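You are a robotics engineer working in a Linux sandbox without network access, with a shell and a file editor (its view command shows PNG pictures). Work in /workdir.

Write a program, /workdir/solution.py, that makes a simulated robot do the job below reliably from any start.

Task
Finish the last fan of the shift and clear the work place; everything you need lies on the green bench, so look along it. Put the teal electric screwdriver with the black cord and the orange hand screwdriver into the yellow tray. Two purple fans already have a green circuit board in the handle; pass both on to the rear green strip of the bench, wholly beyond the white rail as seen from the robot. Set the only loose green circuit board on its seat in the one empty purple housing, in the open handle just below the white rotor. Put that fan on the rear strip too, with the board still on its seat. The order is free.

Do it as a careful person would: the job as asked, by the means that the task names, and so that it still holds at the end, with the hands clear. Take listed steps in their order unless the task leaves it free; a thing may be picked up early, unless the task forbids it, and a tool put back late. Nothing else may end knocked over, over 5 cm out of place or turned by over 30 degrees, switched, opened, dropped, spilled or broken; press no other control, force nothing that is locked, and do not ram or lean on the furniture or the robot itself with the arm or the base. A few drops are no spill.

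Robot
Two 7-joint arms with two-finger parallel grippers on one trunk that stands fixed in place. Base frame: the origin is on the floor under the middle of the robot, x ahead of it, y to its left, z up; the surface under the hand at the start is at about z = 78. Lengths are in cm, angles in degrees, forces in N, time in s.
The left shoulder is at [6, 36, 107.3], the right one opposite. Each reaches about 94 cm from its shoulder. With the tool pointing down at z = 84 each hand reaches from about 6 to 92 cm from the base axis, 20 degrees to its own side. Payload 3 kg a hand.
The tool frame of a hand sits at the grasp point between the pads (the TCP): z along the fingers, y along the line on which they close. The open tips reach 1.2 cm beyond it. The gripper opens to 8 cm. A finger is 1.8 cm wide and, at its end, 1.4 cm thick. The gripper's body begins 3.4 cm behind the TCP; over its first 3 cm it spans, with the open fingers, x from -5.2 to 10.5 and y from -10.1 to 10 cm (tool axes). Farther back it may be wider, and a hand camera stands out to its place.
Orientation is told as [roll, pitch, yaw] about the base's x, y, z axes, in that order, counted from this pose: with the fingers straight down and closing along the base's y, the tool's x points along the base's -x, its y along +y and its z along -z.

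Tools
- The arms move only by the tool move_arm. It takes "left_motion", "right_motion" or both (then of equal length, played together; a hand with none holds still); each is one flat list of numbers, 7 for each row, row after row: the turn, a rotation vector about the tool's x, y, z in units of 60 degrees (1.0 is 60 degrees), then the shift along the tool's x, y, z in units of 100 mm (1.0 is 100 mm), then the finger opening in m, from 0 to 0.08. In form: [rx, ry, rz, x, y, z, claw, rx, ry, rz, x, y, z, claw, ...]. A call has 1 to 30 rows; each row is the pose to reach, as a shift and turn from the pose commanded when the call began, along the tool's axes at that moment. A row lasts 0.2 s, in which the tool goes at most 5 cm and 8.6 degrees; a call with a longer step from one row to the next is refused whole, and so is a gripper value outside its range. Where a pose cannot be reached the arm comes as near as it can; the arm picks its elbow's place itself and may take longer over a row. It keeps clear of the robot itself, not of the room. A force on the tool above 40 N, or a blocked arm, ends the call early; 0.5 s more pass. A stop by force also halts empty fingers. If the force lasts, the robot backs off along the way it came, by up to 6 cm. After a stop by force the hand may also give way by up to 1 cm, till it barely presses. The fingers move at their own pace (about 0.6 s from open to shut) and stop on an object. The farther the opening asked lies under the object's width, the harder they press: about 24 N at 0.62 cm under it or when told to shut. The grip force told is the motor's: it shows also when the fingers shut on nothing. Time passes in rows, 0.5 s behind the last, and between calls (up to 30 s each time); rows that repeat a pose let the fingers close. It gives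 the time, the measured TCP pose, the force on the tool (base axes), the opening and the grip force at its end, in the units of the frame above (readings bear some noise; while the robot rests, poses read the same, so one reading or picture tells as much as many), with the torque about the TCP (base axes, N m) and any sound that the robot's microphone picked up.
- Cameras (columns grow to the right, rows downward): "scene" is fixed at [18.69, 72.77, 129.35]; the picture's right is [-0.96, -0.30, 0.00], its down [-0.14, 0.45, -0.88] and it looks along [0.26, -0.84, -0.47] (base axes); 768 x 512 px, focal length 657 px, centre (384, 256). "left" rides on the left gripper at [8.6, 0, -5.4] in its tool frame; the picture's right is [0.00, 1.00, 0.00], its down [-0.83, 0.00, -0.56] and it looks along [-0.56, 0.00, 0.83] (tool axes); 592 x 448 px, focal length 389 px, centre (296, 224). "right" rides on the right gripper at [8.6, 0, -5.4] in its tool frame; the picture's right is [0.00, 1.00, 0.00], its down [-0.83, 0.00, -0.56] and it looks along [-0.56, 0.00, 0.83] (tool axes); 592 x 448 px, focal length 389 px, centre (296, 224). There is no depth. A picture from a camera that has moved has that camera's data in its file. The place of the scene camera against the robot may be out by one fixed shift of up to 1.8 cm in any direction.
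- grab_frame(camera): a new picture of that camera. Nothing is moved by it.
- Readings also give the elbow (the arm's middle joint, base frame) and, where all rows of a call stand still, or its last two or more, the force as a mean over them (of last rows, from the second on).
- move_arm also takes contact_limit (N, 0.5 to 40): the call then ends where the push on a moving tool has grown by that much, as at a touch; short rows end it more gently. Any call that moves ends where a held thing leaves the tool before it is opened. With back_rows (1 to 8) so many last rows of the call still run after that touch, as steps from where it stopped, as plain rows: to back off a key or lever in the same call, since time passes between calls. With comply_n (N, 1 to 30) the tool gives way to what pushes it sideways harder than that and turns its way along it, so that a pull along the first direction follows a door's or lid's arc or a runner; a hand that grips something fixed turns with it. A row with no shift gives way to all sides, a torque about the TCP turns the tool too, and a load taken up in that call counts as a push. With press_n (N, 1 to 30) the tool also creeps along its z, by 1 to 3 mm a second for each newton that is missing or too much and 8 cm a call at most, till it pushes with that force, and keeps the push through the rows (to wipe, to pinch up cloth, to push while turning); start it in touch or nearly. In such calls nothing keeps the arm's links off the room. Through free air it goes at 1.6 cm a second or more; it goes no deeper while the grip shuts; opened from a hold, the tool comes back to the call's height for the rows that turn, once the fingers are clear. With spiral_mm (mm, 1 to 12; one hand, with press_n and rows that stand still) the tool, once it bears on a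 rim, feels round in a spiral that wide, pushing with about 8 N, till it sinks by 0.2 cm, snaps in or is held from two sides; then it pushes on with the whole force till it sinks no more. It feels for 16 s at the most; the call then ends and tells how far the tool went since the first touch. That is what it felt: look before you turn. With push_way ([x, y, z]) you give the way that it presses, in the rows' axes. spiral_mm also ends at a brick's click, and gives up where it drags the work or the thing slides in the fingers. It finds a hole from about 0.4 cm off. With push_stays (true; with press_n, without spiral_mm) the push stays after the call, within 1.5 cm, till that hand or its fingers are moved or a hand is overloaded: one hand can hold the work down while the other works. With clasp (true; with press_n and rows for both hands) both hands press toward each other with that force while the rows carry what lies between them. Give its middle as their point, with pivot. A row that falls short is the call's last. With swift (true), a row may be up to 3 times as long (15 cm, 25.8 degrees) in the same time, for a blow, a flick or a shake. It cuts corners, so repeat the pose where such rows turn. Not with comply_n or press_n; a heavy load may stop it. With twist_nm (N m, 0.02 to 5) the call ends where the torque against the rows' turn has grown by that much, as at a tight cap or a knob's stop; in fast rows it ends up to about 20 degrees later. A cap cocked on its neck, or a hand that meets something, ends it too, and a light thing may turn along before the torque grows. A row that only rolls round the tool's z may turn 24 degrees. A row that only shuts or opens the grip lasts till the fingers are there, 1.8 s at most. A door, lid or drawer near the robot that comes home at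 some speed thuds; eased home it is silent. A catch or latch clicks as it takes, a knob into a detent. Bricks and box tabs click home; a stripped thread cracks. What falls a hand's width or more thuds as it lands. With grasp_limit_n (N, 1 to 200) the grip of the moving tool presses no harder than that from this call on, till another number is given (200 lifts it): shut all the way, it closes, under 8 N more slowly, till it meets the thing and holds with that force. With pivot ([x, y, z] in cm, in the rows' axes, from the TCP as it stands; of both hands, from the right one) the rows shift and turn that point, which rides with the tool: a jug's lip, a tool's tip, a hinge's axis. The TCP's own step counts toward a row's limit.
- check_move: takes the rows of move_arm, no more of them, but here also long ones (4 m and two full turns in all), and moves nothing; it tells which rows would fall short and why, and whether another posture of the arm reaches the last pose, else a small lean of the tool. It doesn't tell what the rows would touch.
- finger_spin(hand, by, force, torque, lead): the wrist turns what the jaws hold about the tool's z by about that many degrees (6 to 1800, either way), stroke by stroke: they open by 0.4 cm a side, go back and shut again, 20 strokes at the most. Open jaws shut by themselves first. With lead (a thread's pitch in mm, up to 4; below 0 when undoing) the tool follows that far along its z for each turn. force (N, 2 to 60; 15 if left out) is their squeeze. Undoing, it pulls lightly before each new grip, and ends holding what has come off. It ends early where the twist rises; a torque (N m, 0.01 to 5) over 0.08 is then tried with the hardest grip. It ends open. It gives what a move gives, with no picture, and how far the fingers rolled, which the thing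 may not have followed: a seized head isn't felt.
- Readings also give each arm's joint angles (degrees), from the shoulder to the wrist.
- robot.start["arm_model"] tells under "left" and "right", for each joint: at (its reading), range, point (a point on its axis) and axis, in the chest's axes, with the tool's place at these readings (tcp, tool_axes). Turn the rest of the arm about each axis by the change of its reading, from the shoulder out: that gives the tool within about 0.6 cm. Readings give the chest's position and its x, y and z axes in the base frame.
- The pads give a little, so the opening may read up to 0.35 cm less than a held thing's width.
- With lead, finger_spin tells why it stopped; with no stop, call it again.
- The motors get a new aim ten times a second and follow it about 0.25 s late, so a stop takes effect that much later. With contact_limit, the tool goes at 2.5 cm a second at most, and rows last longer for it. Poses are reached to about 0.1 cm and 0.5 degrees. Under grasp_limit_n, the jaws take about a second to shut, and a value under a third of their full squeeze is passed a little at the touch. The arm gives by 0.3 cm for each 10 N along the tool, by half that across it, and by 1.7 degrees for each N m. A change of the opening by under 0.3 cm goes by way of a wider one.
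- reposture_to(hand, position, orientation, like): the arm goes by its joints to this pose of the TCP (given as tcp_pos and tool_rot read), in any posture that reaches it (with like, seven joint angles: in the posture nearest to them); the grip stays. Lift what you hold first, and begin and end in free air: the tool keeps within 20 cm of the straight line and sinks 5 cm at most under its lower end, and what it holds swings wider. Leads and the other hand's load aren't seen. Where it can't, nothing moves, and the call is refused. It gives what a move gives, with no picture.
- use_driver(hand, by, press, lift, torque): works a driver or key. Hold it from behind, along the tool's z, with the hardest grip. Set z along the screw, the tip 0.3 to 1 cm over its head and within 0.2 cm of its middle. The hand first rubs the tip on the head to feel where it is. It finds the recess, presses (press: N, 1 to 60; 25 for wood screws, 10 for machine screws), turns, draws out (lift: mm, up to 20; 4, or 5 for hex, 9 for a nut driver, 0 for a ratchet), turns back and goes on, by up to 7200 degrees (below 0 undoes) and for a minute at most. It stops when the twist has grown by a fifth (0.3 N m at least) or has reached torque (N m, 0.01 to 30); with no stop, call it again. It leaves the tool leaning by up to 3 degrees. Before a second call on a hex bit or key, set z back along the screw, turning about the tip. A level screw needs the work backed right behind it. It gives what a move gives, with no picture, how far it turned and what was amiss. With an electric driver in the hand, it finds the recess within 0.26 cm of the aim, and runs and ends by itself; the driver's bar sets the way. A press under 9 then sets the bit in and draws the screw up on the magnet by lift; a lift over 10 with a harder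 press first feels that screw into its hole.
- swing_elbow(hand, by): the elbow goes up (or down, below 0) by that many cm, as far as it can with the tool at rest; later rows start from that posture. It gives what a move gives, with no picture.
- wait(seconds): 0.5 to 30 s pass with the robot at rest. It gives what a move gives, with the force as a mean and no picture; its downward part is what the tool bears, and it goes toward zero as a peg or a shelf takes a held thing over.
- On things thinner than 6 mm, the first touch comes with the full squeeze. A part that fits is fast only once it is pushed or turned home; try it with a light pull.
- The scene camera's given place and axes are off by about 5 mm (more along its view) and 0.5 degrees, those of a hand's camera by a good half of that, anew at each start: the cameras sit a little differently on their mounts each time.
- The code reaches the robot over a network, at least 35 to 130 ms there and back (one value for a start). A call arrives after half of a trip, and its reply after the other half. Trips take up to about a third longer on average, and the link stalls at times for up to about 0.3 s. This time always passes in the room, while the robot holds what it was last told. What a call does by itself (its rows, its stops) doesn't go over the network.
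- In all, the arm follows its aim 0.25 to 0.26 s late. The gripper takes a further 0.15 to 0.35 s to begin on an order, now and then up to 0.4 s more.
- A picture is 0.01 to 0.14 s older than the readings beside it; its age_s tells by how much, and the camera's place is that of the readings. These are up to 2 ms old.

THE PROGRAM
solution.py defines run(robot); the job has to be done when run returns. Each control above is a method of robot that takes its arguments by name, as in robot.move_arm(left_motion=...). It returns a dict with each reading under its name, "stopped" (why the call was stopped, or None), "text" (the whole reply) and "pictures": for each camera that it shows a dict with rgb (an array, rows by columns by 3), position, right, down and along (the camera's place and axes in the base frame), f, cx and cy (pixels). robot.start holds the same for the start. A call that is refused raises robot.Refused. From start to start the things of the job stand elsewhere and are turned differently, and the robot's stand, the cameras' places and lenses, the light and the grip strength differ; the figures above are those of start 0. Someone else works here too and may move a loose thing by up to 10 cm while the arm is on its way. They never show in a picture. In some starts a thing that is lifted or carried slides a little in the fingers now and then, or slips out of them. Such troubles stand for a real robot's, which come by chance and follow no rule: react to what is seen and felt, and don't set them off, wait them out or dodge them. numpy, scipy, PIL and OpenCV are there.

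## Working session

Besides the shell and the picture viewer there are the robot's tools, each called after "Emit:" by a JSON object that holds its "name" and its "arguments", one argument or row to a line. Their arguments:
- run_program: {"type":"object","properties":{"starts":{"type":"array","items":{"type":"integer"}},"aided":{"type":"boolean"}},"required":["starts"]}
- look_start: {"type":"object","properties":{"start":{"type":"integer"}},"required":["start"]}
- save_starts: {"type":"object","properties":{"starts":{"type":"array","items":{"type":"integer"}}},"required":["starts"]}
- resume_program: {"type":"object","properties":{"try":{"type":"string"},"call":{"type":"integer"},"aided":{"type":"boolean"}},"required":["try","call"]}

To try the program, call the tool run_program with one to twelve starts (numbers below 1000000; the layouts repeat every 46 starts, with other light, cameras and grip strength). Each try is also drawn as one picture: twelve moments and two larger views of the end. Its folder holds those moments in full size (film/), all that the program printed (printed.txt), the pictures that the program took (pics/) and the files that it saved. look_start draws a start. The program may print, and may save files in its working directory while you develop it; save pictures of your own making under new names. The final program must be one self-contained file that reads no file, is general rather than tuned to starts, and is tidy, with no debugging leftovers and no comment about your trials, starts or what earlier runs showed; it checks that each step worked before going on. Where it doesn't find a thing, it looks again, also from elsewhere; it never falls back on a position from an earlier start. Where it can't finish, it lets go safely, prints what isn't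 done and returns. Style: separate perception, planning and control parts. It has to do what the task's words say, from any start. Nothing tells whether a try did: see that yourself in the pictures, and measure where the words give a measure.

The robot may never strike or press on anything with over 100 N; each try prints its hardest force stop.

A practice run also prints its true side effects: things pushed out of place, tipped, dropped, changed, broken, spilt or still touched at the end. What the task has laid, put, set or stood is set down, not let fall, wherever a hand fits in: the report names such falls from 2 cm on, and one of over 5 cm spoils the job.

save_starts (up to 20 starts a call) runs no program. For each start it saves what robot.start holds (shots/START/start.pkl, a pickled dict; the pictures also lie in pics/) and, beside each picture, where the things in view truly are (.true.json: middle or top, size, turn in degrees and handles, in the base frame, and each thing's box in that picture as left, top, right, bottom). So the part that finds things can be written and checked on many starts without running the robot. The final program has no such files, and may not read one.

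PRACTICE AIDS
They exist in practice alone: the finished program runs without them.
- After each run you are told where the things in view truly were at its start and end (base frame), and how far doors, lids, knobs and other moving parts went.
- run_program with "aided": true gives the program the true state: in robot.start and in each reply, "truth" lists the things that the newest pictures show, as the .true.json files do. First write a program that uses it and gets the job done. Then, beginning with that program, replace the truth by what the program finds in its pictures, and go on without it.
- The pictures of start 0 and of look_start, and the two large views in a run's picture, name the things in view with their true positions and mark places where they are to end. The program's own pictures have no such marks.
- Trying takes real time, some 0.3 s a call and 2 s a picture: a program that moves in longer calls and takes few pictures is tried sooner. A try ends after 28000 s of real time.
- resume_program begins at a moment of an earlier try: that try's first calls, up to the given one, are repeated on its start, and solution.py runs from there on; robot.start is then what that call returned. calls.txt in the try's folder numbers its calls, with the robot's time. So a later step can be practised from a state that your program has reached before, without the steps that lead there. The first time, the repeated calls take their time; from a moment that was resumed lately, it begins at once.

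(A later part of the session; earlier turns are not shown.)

Emit:
{"name": "resume_program", "arguments": {
  "try": "043_start72",
  "call": 223
}}

```text
start 72: the program ran to its end; ended at 636 s after 129 calls; force stops 0; side effects: none; picture: runs/050_start72/film.png
truly, at the start (base frame, cm): electric screwdriver middle [29.7, -26.0, 79.9], turned 7.0 degrees; yellow tray middle [50.8, -39.7, 80.0], turned -91.0 degrees; hand screwdriver middle [29.1, 26.8, 79.5], turned -97.0 degrees; right finished fan housing middle [63.0, 18.7, 81.3], turned -93.0 degrees; rear bench strip top [84.0, 1.0, 78.0], turned -90.0 degrees; left finished fan housing middle [63.0, 28.0, 81.3], turned -96.0 degrees; circuit board middle [53.7, -4.4, 78.4], turned -71.0 degrees; current fan board seat top [43.0, 8.7, 80.8], turned 45.0 degrees; current fan housing middle [42.3, 9.0, 80.5], turned 45.0 degrees; motor lead middle [61.5, 28.7, 82.4]; display lead middle [62.0, 26.2, 82.6]; fitted circuit board middle [62.3, 27.7, 82.1], turned -96.0 degrees; narrow motor plug middle [58.4, 28.6, 81.6], turned 4.0 degrees; left finished fan rotor middle [67.8, 27.5, 82.8], turned to -0.0 degrees (shut 0.0, open 360.0); wide display plug middle [60.3, 25.6, 81.5], turned -96.0 degrees; motor lead middle [62.2, 20.5, 82.6]
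truly, at the end (base frame, cm): electric screwdriver middle [29.7, -26.0, 79.9], turned 7.0 degrees; yellow tray middle [50.8, -39.7, 80.0], turned -91.0 degrees; hand screwdriver middle [29.1, 26.8, 79.5], turned -97.0 degrees; right finished fan housing middle [80.9, 16.1, 80.5], turned -90.0 degrees; rear bench strip top [84.0, 1.0, 78.0], turned -90.0 degrees; left finished fan housing middle [81.2, 28.1, 80.5], turned -89.0 degrees; circuit board middle [43.0, 9.0, 81.5], turned 47.0 degrees; current fan board seat top [42.8, 8.8, 80.8], turned 45.0 degrees; current fan housing middle [42.1, 9.0, 80.5], turned 45.0 degrees; screwdriver plug middle [57.6, -71.0, 86.5], turned -90.0 degrees; screwdriver cord middle [38.7, -63.8, 78.5]
truly, parts that move: left finished fan rotor turns from 0 (shut) to 360 (open) degrees: -0 at the start, -0 to -0 on the way, -0 at the end; current fan rotor turns from 0 (shut) to 360 (open) degrees: 1.3 at the start, 0.5 to 1.8 on the way, 0.5 at the end; voltage knob turns from 0 (shut) to 240 (open) degrees: 0 at the start, 0 to 0 on the way, 0 at the end; tester switch turns from 0 (shut) to 24 (open) degrees: -0 at the start, -0 to -0 on the way, -0 at the end; direction switch slides from 0 (shut) to 14 (open) mm: 0 at the start, 0 to 0 on the way, 0 at the end; start lever turns from 0 (shut) to 8 (open) degrees: -0 at the start, -0 to -0 on the way, -0 at the end; screwdriver bit turns from 0 (shut) to 360 (open) degrees: -0 at the start, -0 to -0 on the way, -0 at the end; torque ring turns from 0 (shut) to 180 (open) degrees: 45 at the start, 45 to 45 on the way, 45 at the end
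board onto its seat: the held thing left the fingers
board onto its seat: the hand bears on something
board onto its seat: the hand bears on something
board onto its seat: the hand bears on something
board onto its seat: the hand bears on something
Not done: board onto its seat
```

```bash
cd /workdir && for r in 049_start67 050_start72; do grep -A300 'board onto its seat' runs/$r/log.txt | grep -v -E 'confirm| ! |board_on_fan|fit_tilted|lead_cr|still|carry|mount' | cut -c1-150 | head -30; done
```

```text
 119 > pursue  board onto its seat 
 135    seated False (0.20 -0.12 0.32|-6.8 -9.1 -1.7)
 136 > bring  fan(39.40 14.99 77.98|156.6 0.0 0.0) right g(0.00 -4.60 3.00|-90.0 -0.0 0.0) -> (42.40 17.99 78.00|156.6 -0.0 0.0)
 179    release at (44.34 22.20 81.03|66.7 0.0 -0.1) w 4.18 F 1.5
 193    unwind right (41.76 17.99 102.00|226.3 9.2 0.0) [1, 52, 64, 107, -64, 53, -132]
 209    seated False (0.19 -0.12 0.34|-6.8 -9.2 -1.9)
 259    seated False (0.19 -0.12 0.34|-6.8 -9.4 -1.8)
 259 > seat_board  right True
 273    TROUBLE Touched the hand bears on something (44.02 18.75 82.93|-23.7 1.8 1.9) [91, 48, -42, 98, 45, 49, 52]
 273    release at (44.02 18.75 82.93|-23.7 1.8 1.9) w 1.37 F 5.8
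 303    seated False (0.08 -0.12 0.30|-6.7 -6.0 -2.6)
 303 > seat_board  right True
 338    sight v37 corner (1.50 -2.43 3.43|-4.8 -4.9 -2.5) hold (-0.60 -0.54 1.65|-178.5 -4.5 0.5) fan (-0.00 0.16 0.02|3.2 -0.0 0.0) F 0.7
 404    sight v38 corner (1.86 -1.98 3.74|3.7 -4.9 -0.2) hold (-0.65 -0.57 1.60|-179.4 -4.4 0.6) fan (0.06 0.03 0.02|-2.9 -0.0 0.0) F 0.6
 413    sight v39 corner (1.85 -2.10 3.56|-0.4 -0.1 0.4) hold (-0.66 -0.58 1.59|-179.3 -4.4 0.9) fan (0.04 0.01 0.00|0.4 -0.0 0.0) F 1.2
 425    sight v40 corner (1.66 -2.19 3.11|-1.0 3.4 7.9) hold (-0.60 -0.58 1.65|-179.5 -4.2 0.9) fan (0.12 0.01 -0.02|0.9 -0.0 0.0) F 0.8
 447    sight v41 corner (1.36 -2.11 2.92|-0.3 2.7 1.7) hold (-0.37 -0.53 1.81|179.6 -3.6 2.4) fan (0.22 0.01 0.01|1.2 -0.0 0.0) F 1.3
 447    seated False (-0.40 0.07 -0.03|-0.3 2.7 1.7)
 460    sight v42 corner (2.20 -1.87 3.73|-1.3 -1.2 -1.9) hold (-0.62 -0.57 1.61|-179.8 -4.7 0.9) fan (-0.11 -0.20 0.01|0.4 -0.0 0.0) F 0.8
 475    sight v43 corner (2.34 -1.95 3.71|3.1 -5.0 -0.1) hold (-0.62 -0.57 1.62|-179.9 -4.7 0.8) fan (-0.32 -0.04 -0.03|-2.9 -0.0 0.0) F 0.7
 495    sight v44 corner (1.88 -2.12 3.76|-0.0 -5.1 -0.0) hold (-0.66 -0.56 1.61|-179.7 -4.8 0.8) fan (0.01 -0.00 0.02|-0.0 -0.0 0.0) F 1.1
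 512    sight v45 corner (1.81 -2.03 3.57|-0.7 0.1 0.2) hold (-0.67 -0.56 1.60|-179.7 -4.8 1.0) fan (0.02 -0.08 0.01|0.6 -0.0 0.0) F 0.3
 525    sight v46 corner (1.80 -2.20 3.55|-1.1 -0.0 0.1) hold (-0.66 -0.57 1.59|-179.7 -4.9 0.9) fan (0.07 0.01 0.02|0.8 -0.0 0.0) F 0.6
 537    sight v47 corner (1.74 -2.24 3.15|-1.1 3.5 6.2) hold (-0.69 -0.62 1.57|-179.0 -4.6 -0.8) fan (0.06 0.11 -0.03|0.5 -0.0 0.0) F 1.0
 572    sight v48 corner (1.41 -2.12 2.84|-0.6 2.8 1.5) hold (-0.42 -0.59 1.77|-179.9 -3.6 0.6) fan (0.08 -0.02 0.02|1.6 -0.0 0.0) F 0.3
 572    seated False (-0.35 0.07 -0.12|-0.6 2.8 1.5)
 588    sight v49 corner (1.75 -2.24 3.46|-1.4 0.4 -1.3) hold (-0.71 -0.62 1.57|-179.7 -5.0 -0.6) fan (0.31 -0.09 -0.00|1.2 -0.0 0.0) F 0.7
 588    seated False (0.01 -0.02 0.37|-1.4 0.4 -1.3)
 606    sight v50 corner (1.42 -2.10 2.87|0.4 3.0 3.3) hold (-0.45 -0.53 1.73|179.1 -3.7 2.4) fan (0.07 -0.10 0.01|0.7 -0.0 0.0) F 0.6
 606    seated False (-0.36 0.06 -0.03|0.4 3.0 3.3)
  85 > pursue  board onto its seat 
  99    seated False (0.31 0.05 0.24|2.3 -12.7 -0.1)
 136    seated False (0.31 0.05 0.25|2.3 -12.7 -0.1)
 136 > seat_board  left True
 154    sight v21 corner (1.97 -2.19 3.60|1.3 -14.2 2.4) hold (-0.66 -0.57 1.66|178.8 -10.5 2.0) fan (-0.01 0.15 0.04|-1.0 -0.0 0.0) F 0.9
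 157    sight v22 corner (1.98 -2.19 3.61|1.5 -14.2 2.3) hold (-0.66 -0.56 1.66|178.7 -10.5 2.0) fan (-0.01 -0.00 -0.00|-0.1 -0.0 0.0) F 0.9
 165    sight v23 corner (1.81 -2.13 3.52|1.9 -2.6 1.0) hold (-0.62 -0.54 1.71|178.1 -8.4 2.9) fan (-0.06 0.13 0.01|-1.1 -0.0 0.0) F 1.4
 172    sight v24 corner (1.95 -2.17 3.69|-0.5 -2.6 -0.7) hold (-0.65 -0.56 1.65|178.7 -11.2 2.3) fan (-0.00 -0.01 0.01|0.0 -0.0 0.0) F 1.0
 178    sight v25 corner (1.78 -2.09 3.76|0.4 -4.7 1.0) hold (-0.56 -0.53 1.70|178.3 -10.7 3.4) fan (-0.00 0.02 -0.01|-0.0 -0.0 0.0) F 1.1
 181    STOP left (42.93 8.12 83.30|-134.1 -10.5 3.5) F 0 stopped in row 3 (left hand): the held thing left the tool; the commanded pose is now the me
 181    TROUBLE Slipped the held thing left the fingers (42.93 8.12 83.30|-134.1 -10.5 3.5) [45, 13, -8, 144, 32, 24, -126]
 181    release at (42.93 8.12 83.30|-134.1 -10.5 3.5) w 0.02 F 0.5
 194    seated False (0.23 0.01 0.23|-0.8 -15.4 3.5)
 194 > seat_board  left True
 200    STOP left (42.67 7.49 82.85|-132.6 6.3 -1.6) F 8 
 200    TROUBLE Touched the hand bears on something (42.67 7.49 82.85|-132.6 6.3 -1.6) [49, 14, -10, 143, -9, 24, -85]
 200    release at (42.67 7.49 82.85|-132.6 6.3 -1.6) w 1.31 F 8.4
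 212    seated False (0.25 0.07 0.23|0.2 -12.7 0.3)
 212 > seat_board  left True
 221    TROUBLE Touched the hand bears on something (42.74 7.76 82.71|-131.1 3.6 -0.1) [48, 14, -9, 144, -4, 22, -89]
 221    release at (42.74 7.76 82.71|-131.1 3.6 -0.1) w 1.4 F 5.0
 234    seated False (0.25 0.07 0.23|0.2 -12.5 0.2)
 234 > seat_board  left True
 245    TROUBLE Touched the hand bears on something (42.91 7.78 82.70|-129.9 3.2 -0.3) [48, 14, -10, 144, -2, 22, -89]
 245    release at (42.91 7.78 82.70|-129.9 3.2 -0.3) w 1.38 F 5.5
 258    seated False (0.25 0.07 0.22|0.2 -12.6 0.4)
 258 > seat_board  left True
 270    TROUBLE Touched the hand bears on something (42.64 7.58 82.70|-133.6 3.3 0.2) [50, 14, -11, 144, -2, 21, -93]
 270    release at (42.64 7.58 82.70|-133.6 3.3 0.2) w 1.28 F 5.1
 276 end
```

```bash
cd /workdir && ls && wc -l src/* && cat mk.sh && cat src/f_job.py
```

```text
body.py
cal.pkl
cal0r.npy
cal2.pkl
cal3.pkl
crop.py
dev_collect.py
dev_drop.py
dev_exp1.py
dev_lib.py
dev_log.py
dev_seat.py
dev_way.py
dev_x.py
dv.py
dw.py
e1.py
e2.py
e3.py
e4.py
ed.py
fin.py
geo.py
k1.py
leads.pkl
lg.sh
lib0.py
log.txt
mk.sh
mont.py
o1.txt
o2.txt
pics
runs
sg.py
sh.py
shots
solution.py
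src
src_old
src_v23
src_v25
src_v34
src_v35
src_v39
src_v40
src_v43
src_v44
start0
summ.py
t1.py
t10.py
t11.py
t12.py
t13.py
t14.py
t15.py
t16.py
t17.py
t18.py
t19.py
t2.py
t20.py
t21.py
t22.py
t23.py
t24.py
t25.py
t26.py
t27.py
t28.py
t29.py
t3.py
t30.py
t31.py
t32.py
t33.py
t34.py
t35.py
t36.py
t37.py
t38.py
t39.py
t4.py
t40.py
t41.py
t42.py
t43.py
t44.py
t45.py
t46.py
t47.py
t48.py
t5.py
t50.py
t51.py
t52.py
t53.py
t54.py
t55.py
t56.py
t57.py
t58.py
t59.py
t6.py
t60.py
t61.py
t62.py
t63.py
t64.py
t65.py
t66.py
t67.py
t68.py
t69.py
t7.py
t70.py
t71.py
t72.py
t73.py
t74.py
t75.py
t76.py
t77.py
t78.py
t79.py
t8.py
t80.py
t81.py
t82.py
t83.py
t84.py
t9.py
tours.pkl
v
  116 src/a_head.py
  352 src/b_models.py
   97 src/c0_view.py
   96 src/c1_fit.py
   65 src/c2_search.py
  249 src/c3_bench.py
  225 src/d2_plan.py
  108 src/d_plan.py
  169 src/e_control.py
  423 src/f_job.py
 1900 total
#!/bin/bash
cat src/a_head.py src/b_models.py src/c0_view.py src/c1_fit.py src/c2_search.py src/c3_bench.py src/d_plan.py src/d2_plan.py src/e_control.py src/f_job.py "$@" > solution.py
python -c "import ast;ast.parse(open('solution.py').read())"


# ----------------------------------------------------------------------------------------------
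# The job
# ----------------------------------------------------------------------------------------------

class Unseen(Trouble):
    """A picture does not show what it should."""


class Impasse(Trouble):
    """A chore cannot go on as things lie."""


class Job:
    """Each chore looks first, does the next thing that is missing, and is done only when a look shows it."""
    ROUNDS, TRIES, RESEATINGS = 4, 7, 8
    HOVER = 5.0
    # Tool poses of the left hand from which the bench is surveyed; the right hand mirrors them.
    TOURS = (((40, 44, 116, 0, 20), (40, 13, 116, 0, 20), (62, 25, 112, 0, 0)),
             ((50, 52, 112, 15, 30), (34, 28, 110, 0, 25), (50, 4, 110, -15, 30), (70, 12, 110, -15, 10)))
    PARKED = (42, 58, 112, 0, 0)

    def __init__(self, robot):
        self.arms = {side: Arm(robot, side) for side in ("right", "left")}
        self.bench = Bench()
        self.planner = Planner({side: arm.kinematics for side, arm in self.arms.items()}, self.bench)
        self.busy = self.arms["right"]
        self.load = self.hold = None
        self.finely_calibrated = set()
        self.reseatings, self.board_in_place = 0, False
        self.done = {}

    @staticmethod
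    def mirrored(side, station):
        sense = 1 if side == "left" else -1
        return pose(*np.multiply(station, (1, sense, 1, sense, 1)))

    def park(self):
        self.busy.opening = WIDE_OPEN
        self.busy.travel(self.mirrored(self.busy.side, self.PARKED))

    def use(self, side):
        """One hand works at a time, with the other out of its way."""
        if side != self.busy.side:
            self.park()
            self.busy = self.arms[side]
        return self.busy

    def tour(self, stations):
        views = []
        for side in sorted(self.arms, key=lambda side: side != self.busy.side):
            arm = self.use(side)
            arm.opening = WIDE_OPEN
            for station in stations:
                with suppress(FellShort):
                    arm.travel(self.mirrored(side, station))
                views.append(arm.picture())
        return views

    def look(self, target, span, yaw, slant=0.0, side=None):
        sides = [side] if side else sorted(self.arms, key=lambda side: side != self.busy.side)
        for _ in range(3):
            side, tool = self.planner.viewpoint(sides, target, span, yaw, slant)
            if side is None:
                break
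            arm = self.use(side)
            arm.opening = WIDE_OPEN
            try:
                arm.travel(tool)
                return arm.picture()
            except FellShort:
                self.planner.missed[side].append(tool)
        raise Impasse("no camera gets a view of it")

    def guesses(self, thing):
        """Where a thing may lie: where it last was, then what a wider look shows, then what whole tours show."""
        if thing.pose is not None:
            last = thing.pose
            yield last
            yield from self.bench.candidates(thing, [self.look(last.pos, 36.0, self.busy.aim.yaw)])
        for stations in self.TOURS:
            yield from self.bench.candidates(thing, self.tour(stations))

    def find(self, thing, side=None):
        """Look closely at a thing, to know its pose; gives that view."""
        model = thing.model
        for guess in self.guesses(thing):
            yaw = guess.yaw + (90.0 if thing in self.bench.drivers else 0.0)
            yaw += 180.0 * (model is BOARD or abs(wrap(yaw - self.busy.aim.yaw)) > 90.0)
            view = self.look(thing.middle_at(guess), model.span, yaw, side=side)
            fit = self.bench.fit_near(thing, view, guess)
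            if fit and thing in self.bench.drivers and self.bench.may_lean(thing, fit.pose):
                slanted = [self.look(thing.middle_at(fit.pose), model.span, yaw + turn, 25.0) for turn in (0.0, 180.0)]
                fit = fit_leaning_driver(model, [view, *slanted], fit.pose)
            if fit and fit.support > model.least_support:
                thing.pose = fit.pose
                return view
        thing.pose = None
        raise Impasse(f"the {model.name} is nowhere to be seen")

    def survey(self):
        bench, views = self.bench, []
        self.use("left")
        for stations in self.TOURS:
            views += self.tour(stations)
            bench.read(views)
            if bench.rail and all(thing.pose for thing in (*bench.large, bench.board)):
                break
        if bench.rail is None:
            raise Impasse("the white rail is nowhere to be seen")
        scores = [emptiness(self.find(fan), fan.pose) for fan in bench.fans]
        bench.open_fan = bench.fans[int(np.argmax(scores))]
        with suppress(Impasse):
            self.find(bench.board)
        return True

    def pick(self, thing, side, grip):
        arm, tool = self.use(side), thing.pose @ grip.pose
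        arm.opening = grip.opening
        try:
            arm.travel(tool.backed(self.HOVER))
            if not thing.still_in(arm.picture()):
                raise Trouble(f"the {thing.model.name} is no longer where it was")
            arm.take(tool, grip)
        except Trouble:
            self.planner.note_failure(thing, side, grip)
            raise
        self.load = (thing, grip, tool)
        self.planner.forget_failures(thing)
        return arm

    def carry(self, end, clearance=0.0):
        thing, grip, _ = self.load
        path = self.planner.safest_path(self.busy.side, thing, grip, self.busy.aim, end)
        if path is None:
            raise Trouble(f"the {thing.model.name} cannot be carried there")
        first, *rest = (tool.raised(clearance) for tool in path)
        self.busy.carry([first.at_height(max(first.pos[2], self.busy.aim.pos[2])), *rest])

    def put_down(self, tool, leeway=np.inf):
        thing, grip, _ = self.load
        self.busy.set_down(tool, leeway)
        thing.pose, self.load = tool @ grip.pose.inverse(), None

    def bring(self, thing, transfer):
        if not transfer:
            raise Impasse(f"no hand has a way to move the {thing.model.name}")
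        self.pick(thing, transfer.side, transfer.grip)
        self.carry(transfer.goal @ transfer.grip.pose)
        self.put_down(transfer.goal @ transfer.grip.pose, leeway=1.9)

    def give_back(self):
        """Put the load, which may hang askew by now, back where it came from or, failing that, down where it is."""
        origin = self.load[2]
        try:
            self.carry(origin, clearance=2.0)
        except Slipped:
            raise
        except Trouble:
            origin = self.busy.aim.at_height(origin.pos[2])
        self.put_down(origin)

    def recover(self, trouble):
        """Leave the hand empty, clear and in a good posture."""
        arm = self.busy
        if self.load and not isinstance(trouble, Slipped):
            with suppress(Trouble):
                self.give_back()
        if self.load:
            thing, grip, _ = self.load
            place, self.load = arm.tool @ grip.pose.inverse(), None
            thing.pose = pose(*place.pos[:2], BENCH_Z, place.yaw) @ thing.model.rest
        with suppress(Trouble):
            arm.release()
        if isinstance(trouble, FellShort):
            with suppress(Trouble):
                arm.unwind(self.mirrored(arm.side, self.PARKED))

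    def stow(self, driver, other):
        """A screwdriver is stowed when it lies wholly in the tray, and leaves room there for the other."""
        bench, planner = self.bench, self.planner
        view = self.find(bench.tray)
        self.find(driver)
        for place in bench.candidates(other, [view])[:1]:
            if view.shows(other.discs_at(place)[:, [0, 1, 3]]).all() and not (other.pose and is_near(place, other.pose, 1.5, 10.0)):
                other.pose = place
        if bench.in_tray(driver.discs) and (other.pose is None or bench.in_tray(other.discs) or planner.tray_spots(other)):
            return True
        self.bring(driver, planner.delivery(driver, planner.tray_spots(driver))
                   or (bench.may_lean(driver, driver.pose) and planner.relocation(driver)))
        return False

    def pass_on(self, fan):
        self.find(fan)
        if self.bench.past_rail(fan.discs).min() > 1.3:
            return True
        self.bring(fan, self.planner.delivery(fan, self.planner.rear_spots(fan)))
        return False

    def pass_on_last_fan(self):
        if not self.board_in_place:
            raise Impasse("its board is not seated")
        return self.pass_on(self.bench.open_fan)

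    def calibrate_finely(self, side):
        """Views of the open fan from all sides correct a camera well enough for seating the board."""
        fan, arm = self.bench.open_fan, self.arms[side]
        if side in self.finely_calibrated:
            return
        views = [self.look(fan.pose.world([0.0, -0.5, 3.0]), 16.0, fan.pose.yaw + turn, slant, side)
                 for turn, slant in ((180, 0), (90, 25), (0, 0), (-90, 25))]
        before = arm.mount.copy()
        fit = mount_from_fan(views, fan.pose)
        if fit.support < 0.7:
            arm.mount[:] = before
            raise Trouble("the views of the fan do not agree")
        fan.pose, arm.mount_support = fit.pose, 1.0
        self.finely_calibrated.add(side)

    def board_views(self, side):
        board = self.bench.board.pose
        return [self.look(board.pos, 14.0, board.yaw + turn, 35.0, side) for turn in (130.0, 230.0)]

    def measure_loose_board(self, side):
        board = self.bench.board
        fit = fit_tilted_board([self.find(board, side), *self.board_views(side)], board.pose)
        if fit.support < 0.6:
            raise Trouble("the views of the board do not agree")
        board.pose = fit.pose

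    def look_into_fan(self):
        """A view of the open fan, and where the board lies on it, if it does."""
        board, fan = self.bench.board, self.bench.open_fan
        view = self.find(fan)
        place = board_on_fan(view, fan)
        for turn in (90.0, 180.0, 270.0):
            if place is None and (board.pose is None or gaps(board.pose.pos, fan.discs).min() < 0.5):
                view = self.look(fan.pose.world(SEAT.pos), BOARD.span, fan.pose.yaw + turn)
                place = board_on_fan(view, fan)
        return view, place

    def measure_board_on_fan(self, top_view):
        """The poses of the open fan and of the board on it, from the same views."""
        board, fan = self.bench.board, self.bench.open_fan
        views = [top_view, *(self.look(board.pose.pos, 15.0, fan.pose.yaw + turn, 25.0) for turn in (90.0, 180.0))]
        fan.pose = fit_outline(FAN_SHELL, views, fan.pose, LEVEL).pose
        board.pose = fit_tilted_board([anchored(view, FAN_SHELL, fan.pose) for view in views], board.pose).pose

    def sight(self):
        """With the board held over the fan: measure both anew; gives the view and the board's pose in the fan's frame."""
        fan, view = self.bench.open_fan, self.busy.picture()
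        hold, place = board_in_hand(view, self.hold), fan_under_hand(view, fan.pose)
        if hold is None or place is None:
            raise Unseen("the held board or the fan under it is not where it should be")
        self.hold, fan.pose = hold, pose(*place.pos[:2], max(place.pos[2], BENCH_Z - 0.05), place.yaw)
        return view, place.inverse() @ view.tool @ hold.inverse()

    def guide(self, places, step):
        """Take the held board through places in the fan's frame."""
        for place in places:
            tool = self.bench.open_fan.pose @ place @ self.hold
            self.busy.move(tool, step=step, turn=2.0)
            self.busy.settle(tool, 0.05, 2)

    def follow(self, place, step):
        """Bring the held board to a place, and go after the fan as the leads push it away; gives the last sight."""
        for _ in range(3):
            self.guide([place], step)
            view, board = self.sight()
            if distance(board, place) < 0.18:
                break
        return view, board

    def dive(self):
        """Bring the held board from above the fan to under the motor's lead."""
        for place in WAY_IN:
            self.guide([place], 0.4)
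            self.sight()
        self.load = None
        for lift in (0.0, -0.06, 0.06):
            *way_there, end = (place.raised(lift) for place in UNDER_LEAD)
            self.guide(way_there, 0.25)
            view, board = self.follow(end, 0.25)
            if lead_crosses(view, (self.bench.open_fan.pose @ board).world(BEHIND_SOCKET)):
                return

    def line_up(self):
        """Bring the held board to just over the seat; while it is off to one side, it stays above the wall."""
        for _ in range(8):
            board = self.sight()[1]
            if is_near(board, OVER_SEAT, 0.1, 1.5):
                return
            self.guide([OVER_WALL if board.pos[0] - OVER_SEAT.pos[0] > 0.12 else OVER_SEAT], 0.1)

    def ease_in(self):
        """Go after the seat with the lowered board; tells whether a look shows it between the ribs."""
        board = self.sight()[1]
        for _ in range(2):
            if is_over_seat(board) and not is_seated(board, gap=0.2):
                self.guide(WAY_DOWN[-1:], 0.1)
                board = self.sight()[1]
        return is_seated(board, gap=0.2)

    def lower_onto_seat(self):
        """With the held board under the leads: line it up and lower it, anew if it does not go in."""
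        for attempt in range(4):
            with suppress(Touched, Unseen):
                if attempt:
                    self.guide([OVER_SEAT], 0.1)
                self.line_up()
                self.follow(DIPPED, 0.1)
                self.guide(WAY_DOWN, 0.1)
            with suppress(Touched, Unseen):
                if self.ease_in():
                    return

    def seat_board(self, side, under_lead):
        board, fan = self.bench.board, self.bench.open_fan
        place = fan.pose.inverse() @ board.pose
        grip = grip_in_housing(place) if under_lead else SOCKET_GRIPS[0]
        arm, self.hold = self.pick(board, side, grip), replace(grip.pose, yaw=180.0, roll=0.0)
        arm.move(arm.aim.raised(0.3 if under_lead else 1.0), step=0.3)
        arm.fingers(0.0, 2.0 * grip.force)
        if under_lead:
            self.load = None
            self.sight()
        else:
            self.carry(fan.pose @ OVER_FAN @ self.hold)
            self.dive()
        if not (under_lead and is_socket_end_down(place)):
            with suppress(Touched):
                self.guide([*PAST_LEAD, OVER_WALL], 0.25)
        self.lower_onto_seat()
        arm.release()

    def seating_side(self):
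        """The hand that can best seat the board as it and the fan lie, or None."""
        def drawbacks(side):
            return (self.planner.failures[self.bench.board, side, SOCKET_GRIPS[0]] // 2,
                    side not in self.finely_calibrated, side != self.busy.side)

        return min(self.planner.seating_sides(), key=drawbacks, default=None)

    def fit_board(self):
        board, fan = self.bench.board, self.bench.open_fan
        self.board_in_place = False
        view, on_fan = self.look_into_fan()
        if on_fan:
            board.pose = on_fan
            self.measure_board_on_fan(view)
            place = fan.pose.inverse() @ board.pose
            seated = is_seated(place)
            self.board_in_place = seated or (is_over_seat(place) and self.reseatings >= self.RESEATINGS)
            if seated:
                return True
            if self.board_in_place:
                raise Impasse("it lies over its seat, but not flat on it")
        else:
            self.find(board)
        side = self.seating_side()
        if side and not on_fan:
            self.calibrate_finely(side)
            self.measure_loose_board(side)
        elif side and (side != self.busy.side or side not in self.finely_calibrated):
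            self.calibrate_finely(side)
            self.use(side)
            return False
        if side in self.planner.seating_sides():
            self.reseatings += bool(on_fan)
            near_seat = distance(board.pose, fan.pose @ SEAT) < 1.0
            self.seat_board(side, near_seat and lead_crosses(view, board.pose.world(UNDER_MOTOR_LEAD)))
        else:
            self.bring(*self.planner.seating_aid())
        return False

    def pursue(self, name, chore):
        """Repeat a chore till a look shows it done; tells whether it was done already."""
        self.done[name] = False
        for attempt in range(self.TRIES):
            try:
                if chore():
                    self.done[name] = True
                    return attempt == 0
            except Impasse as impasse:
                print(f"{name}: {impasse}")
                break
            except (Trouble, np.linalg.LinAlgError) as trouble:
                print(f"{name}: {trouble}")
                self.recover(trouble)
        return False

    def chores(self):
        bench = self.bench
        finished = [fan for fan in bench.fans if fan is not bench.open_fan]
        finished.sort(key=lambda fan: -fan.pose.pos[1])
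        return {
            "first finished fan onto the rear strip": lambda: self.pass_on(finished[0]),
            "second finished fan onto the rear strip": lambda: self.pass_on(finished[1]),
            "board onto its seat": self.fit_board,
            "last fan onto the rear strip": self.pass_on_last_fan,
            "hand screwdriver into the tray": lambda: self.stow(*bench.drivers),
            "electric screwdriver into the tray": lambda: self.stow(*bench.drivers[::-1]),
        }

    def work(self):
        """Go round the chores till one whole round finds them all done."""
        self.pursue("survey of the bench, and with it the whole job", self.survey)
        chores = self.chores() if self.bench.open_fan else {}
        for _ in range(self.ROUNDS):
            if all([self.pursue(name, chore) for name, chore in chores.items()]):
                break
        try:
            self.park()
        except Trouble as trouble:
            self.recover(trouble)


def run(robot):
    job = Job(robot)
    job.work()
    left_over = [name for name, done in job.done.items() if not done]
    print("Not done: " + "; ".join(left_over) if left_over else "All done.")
```

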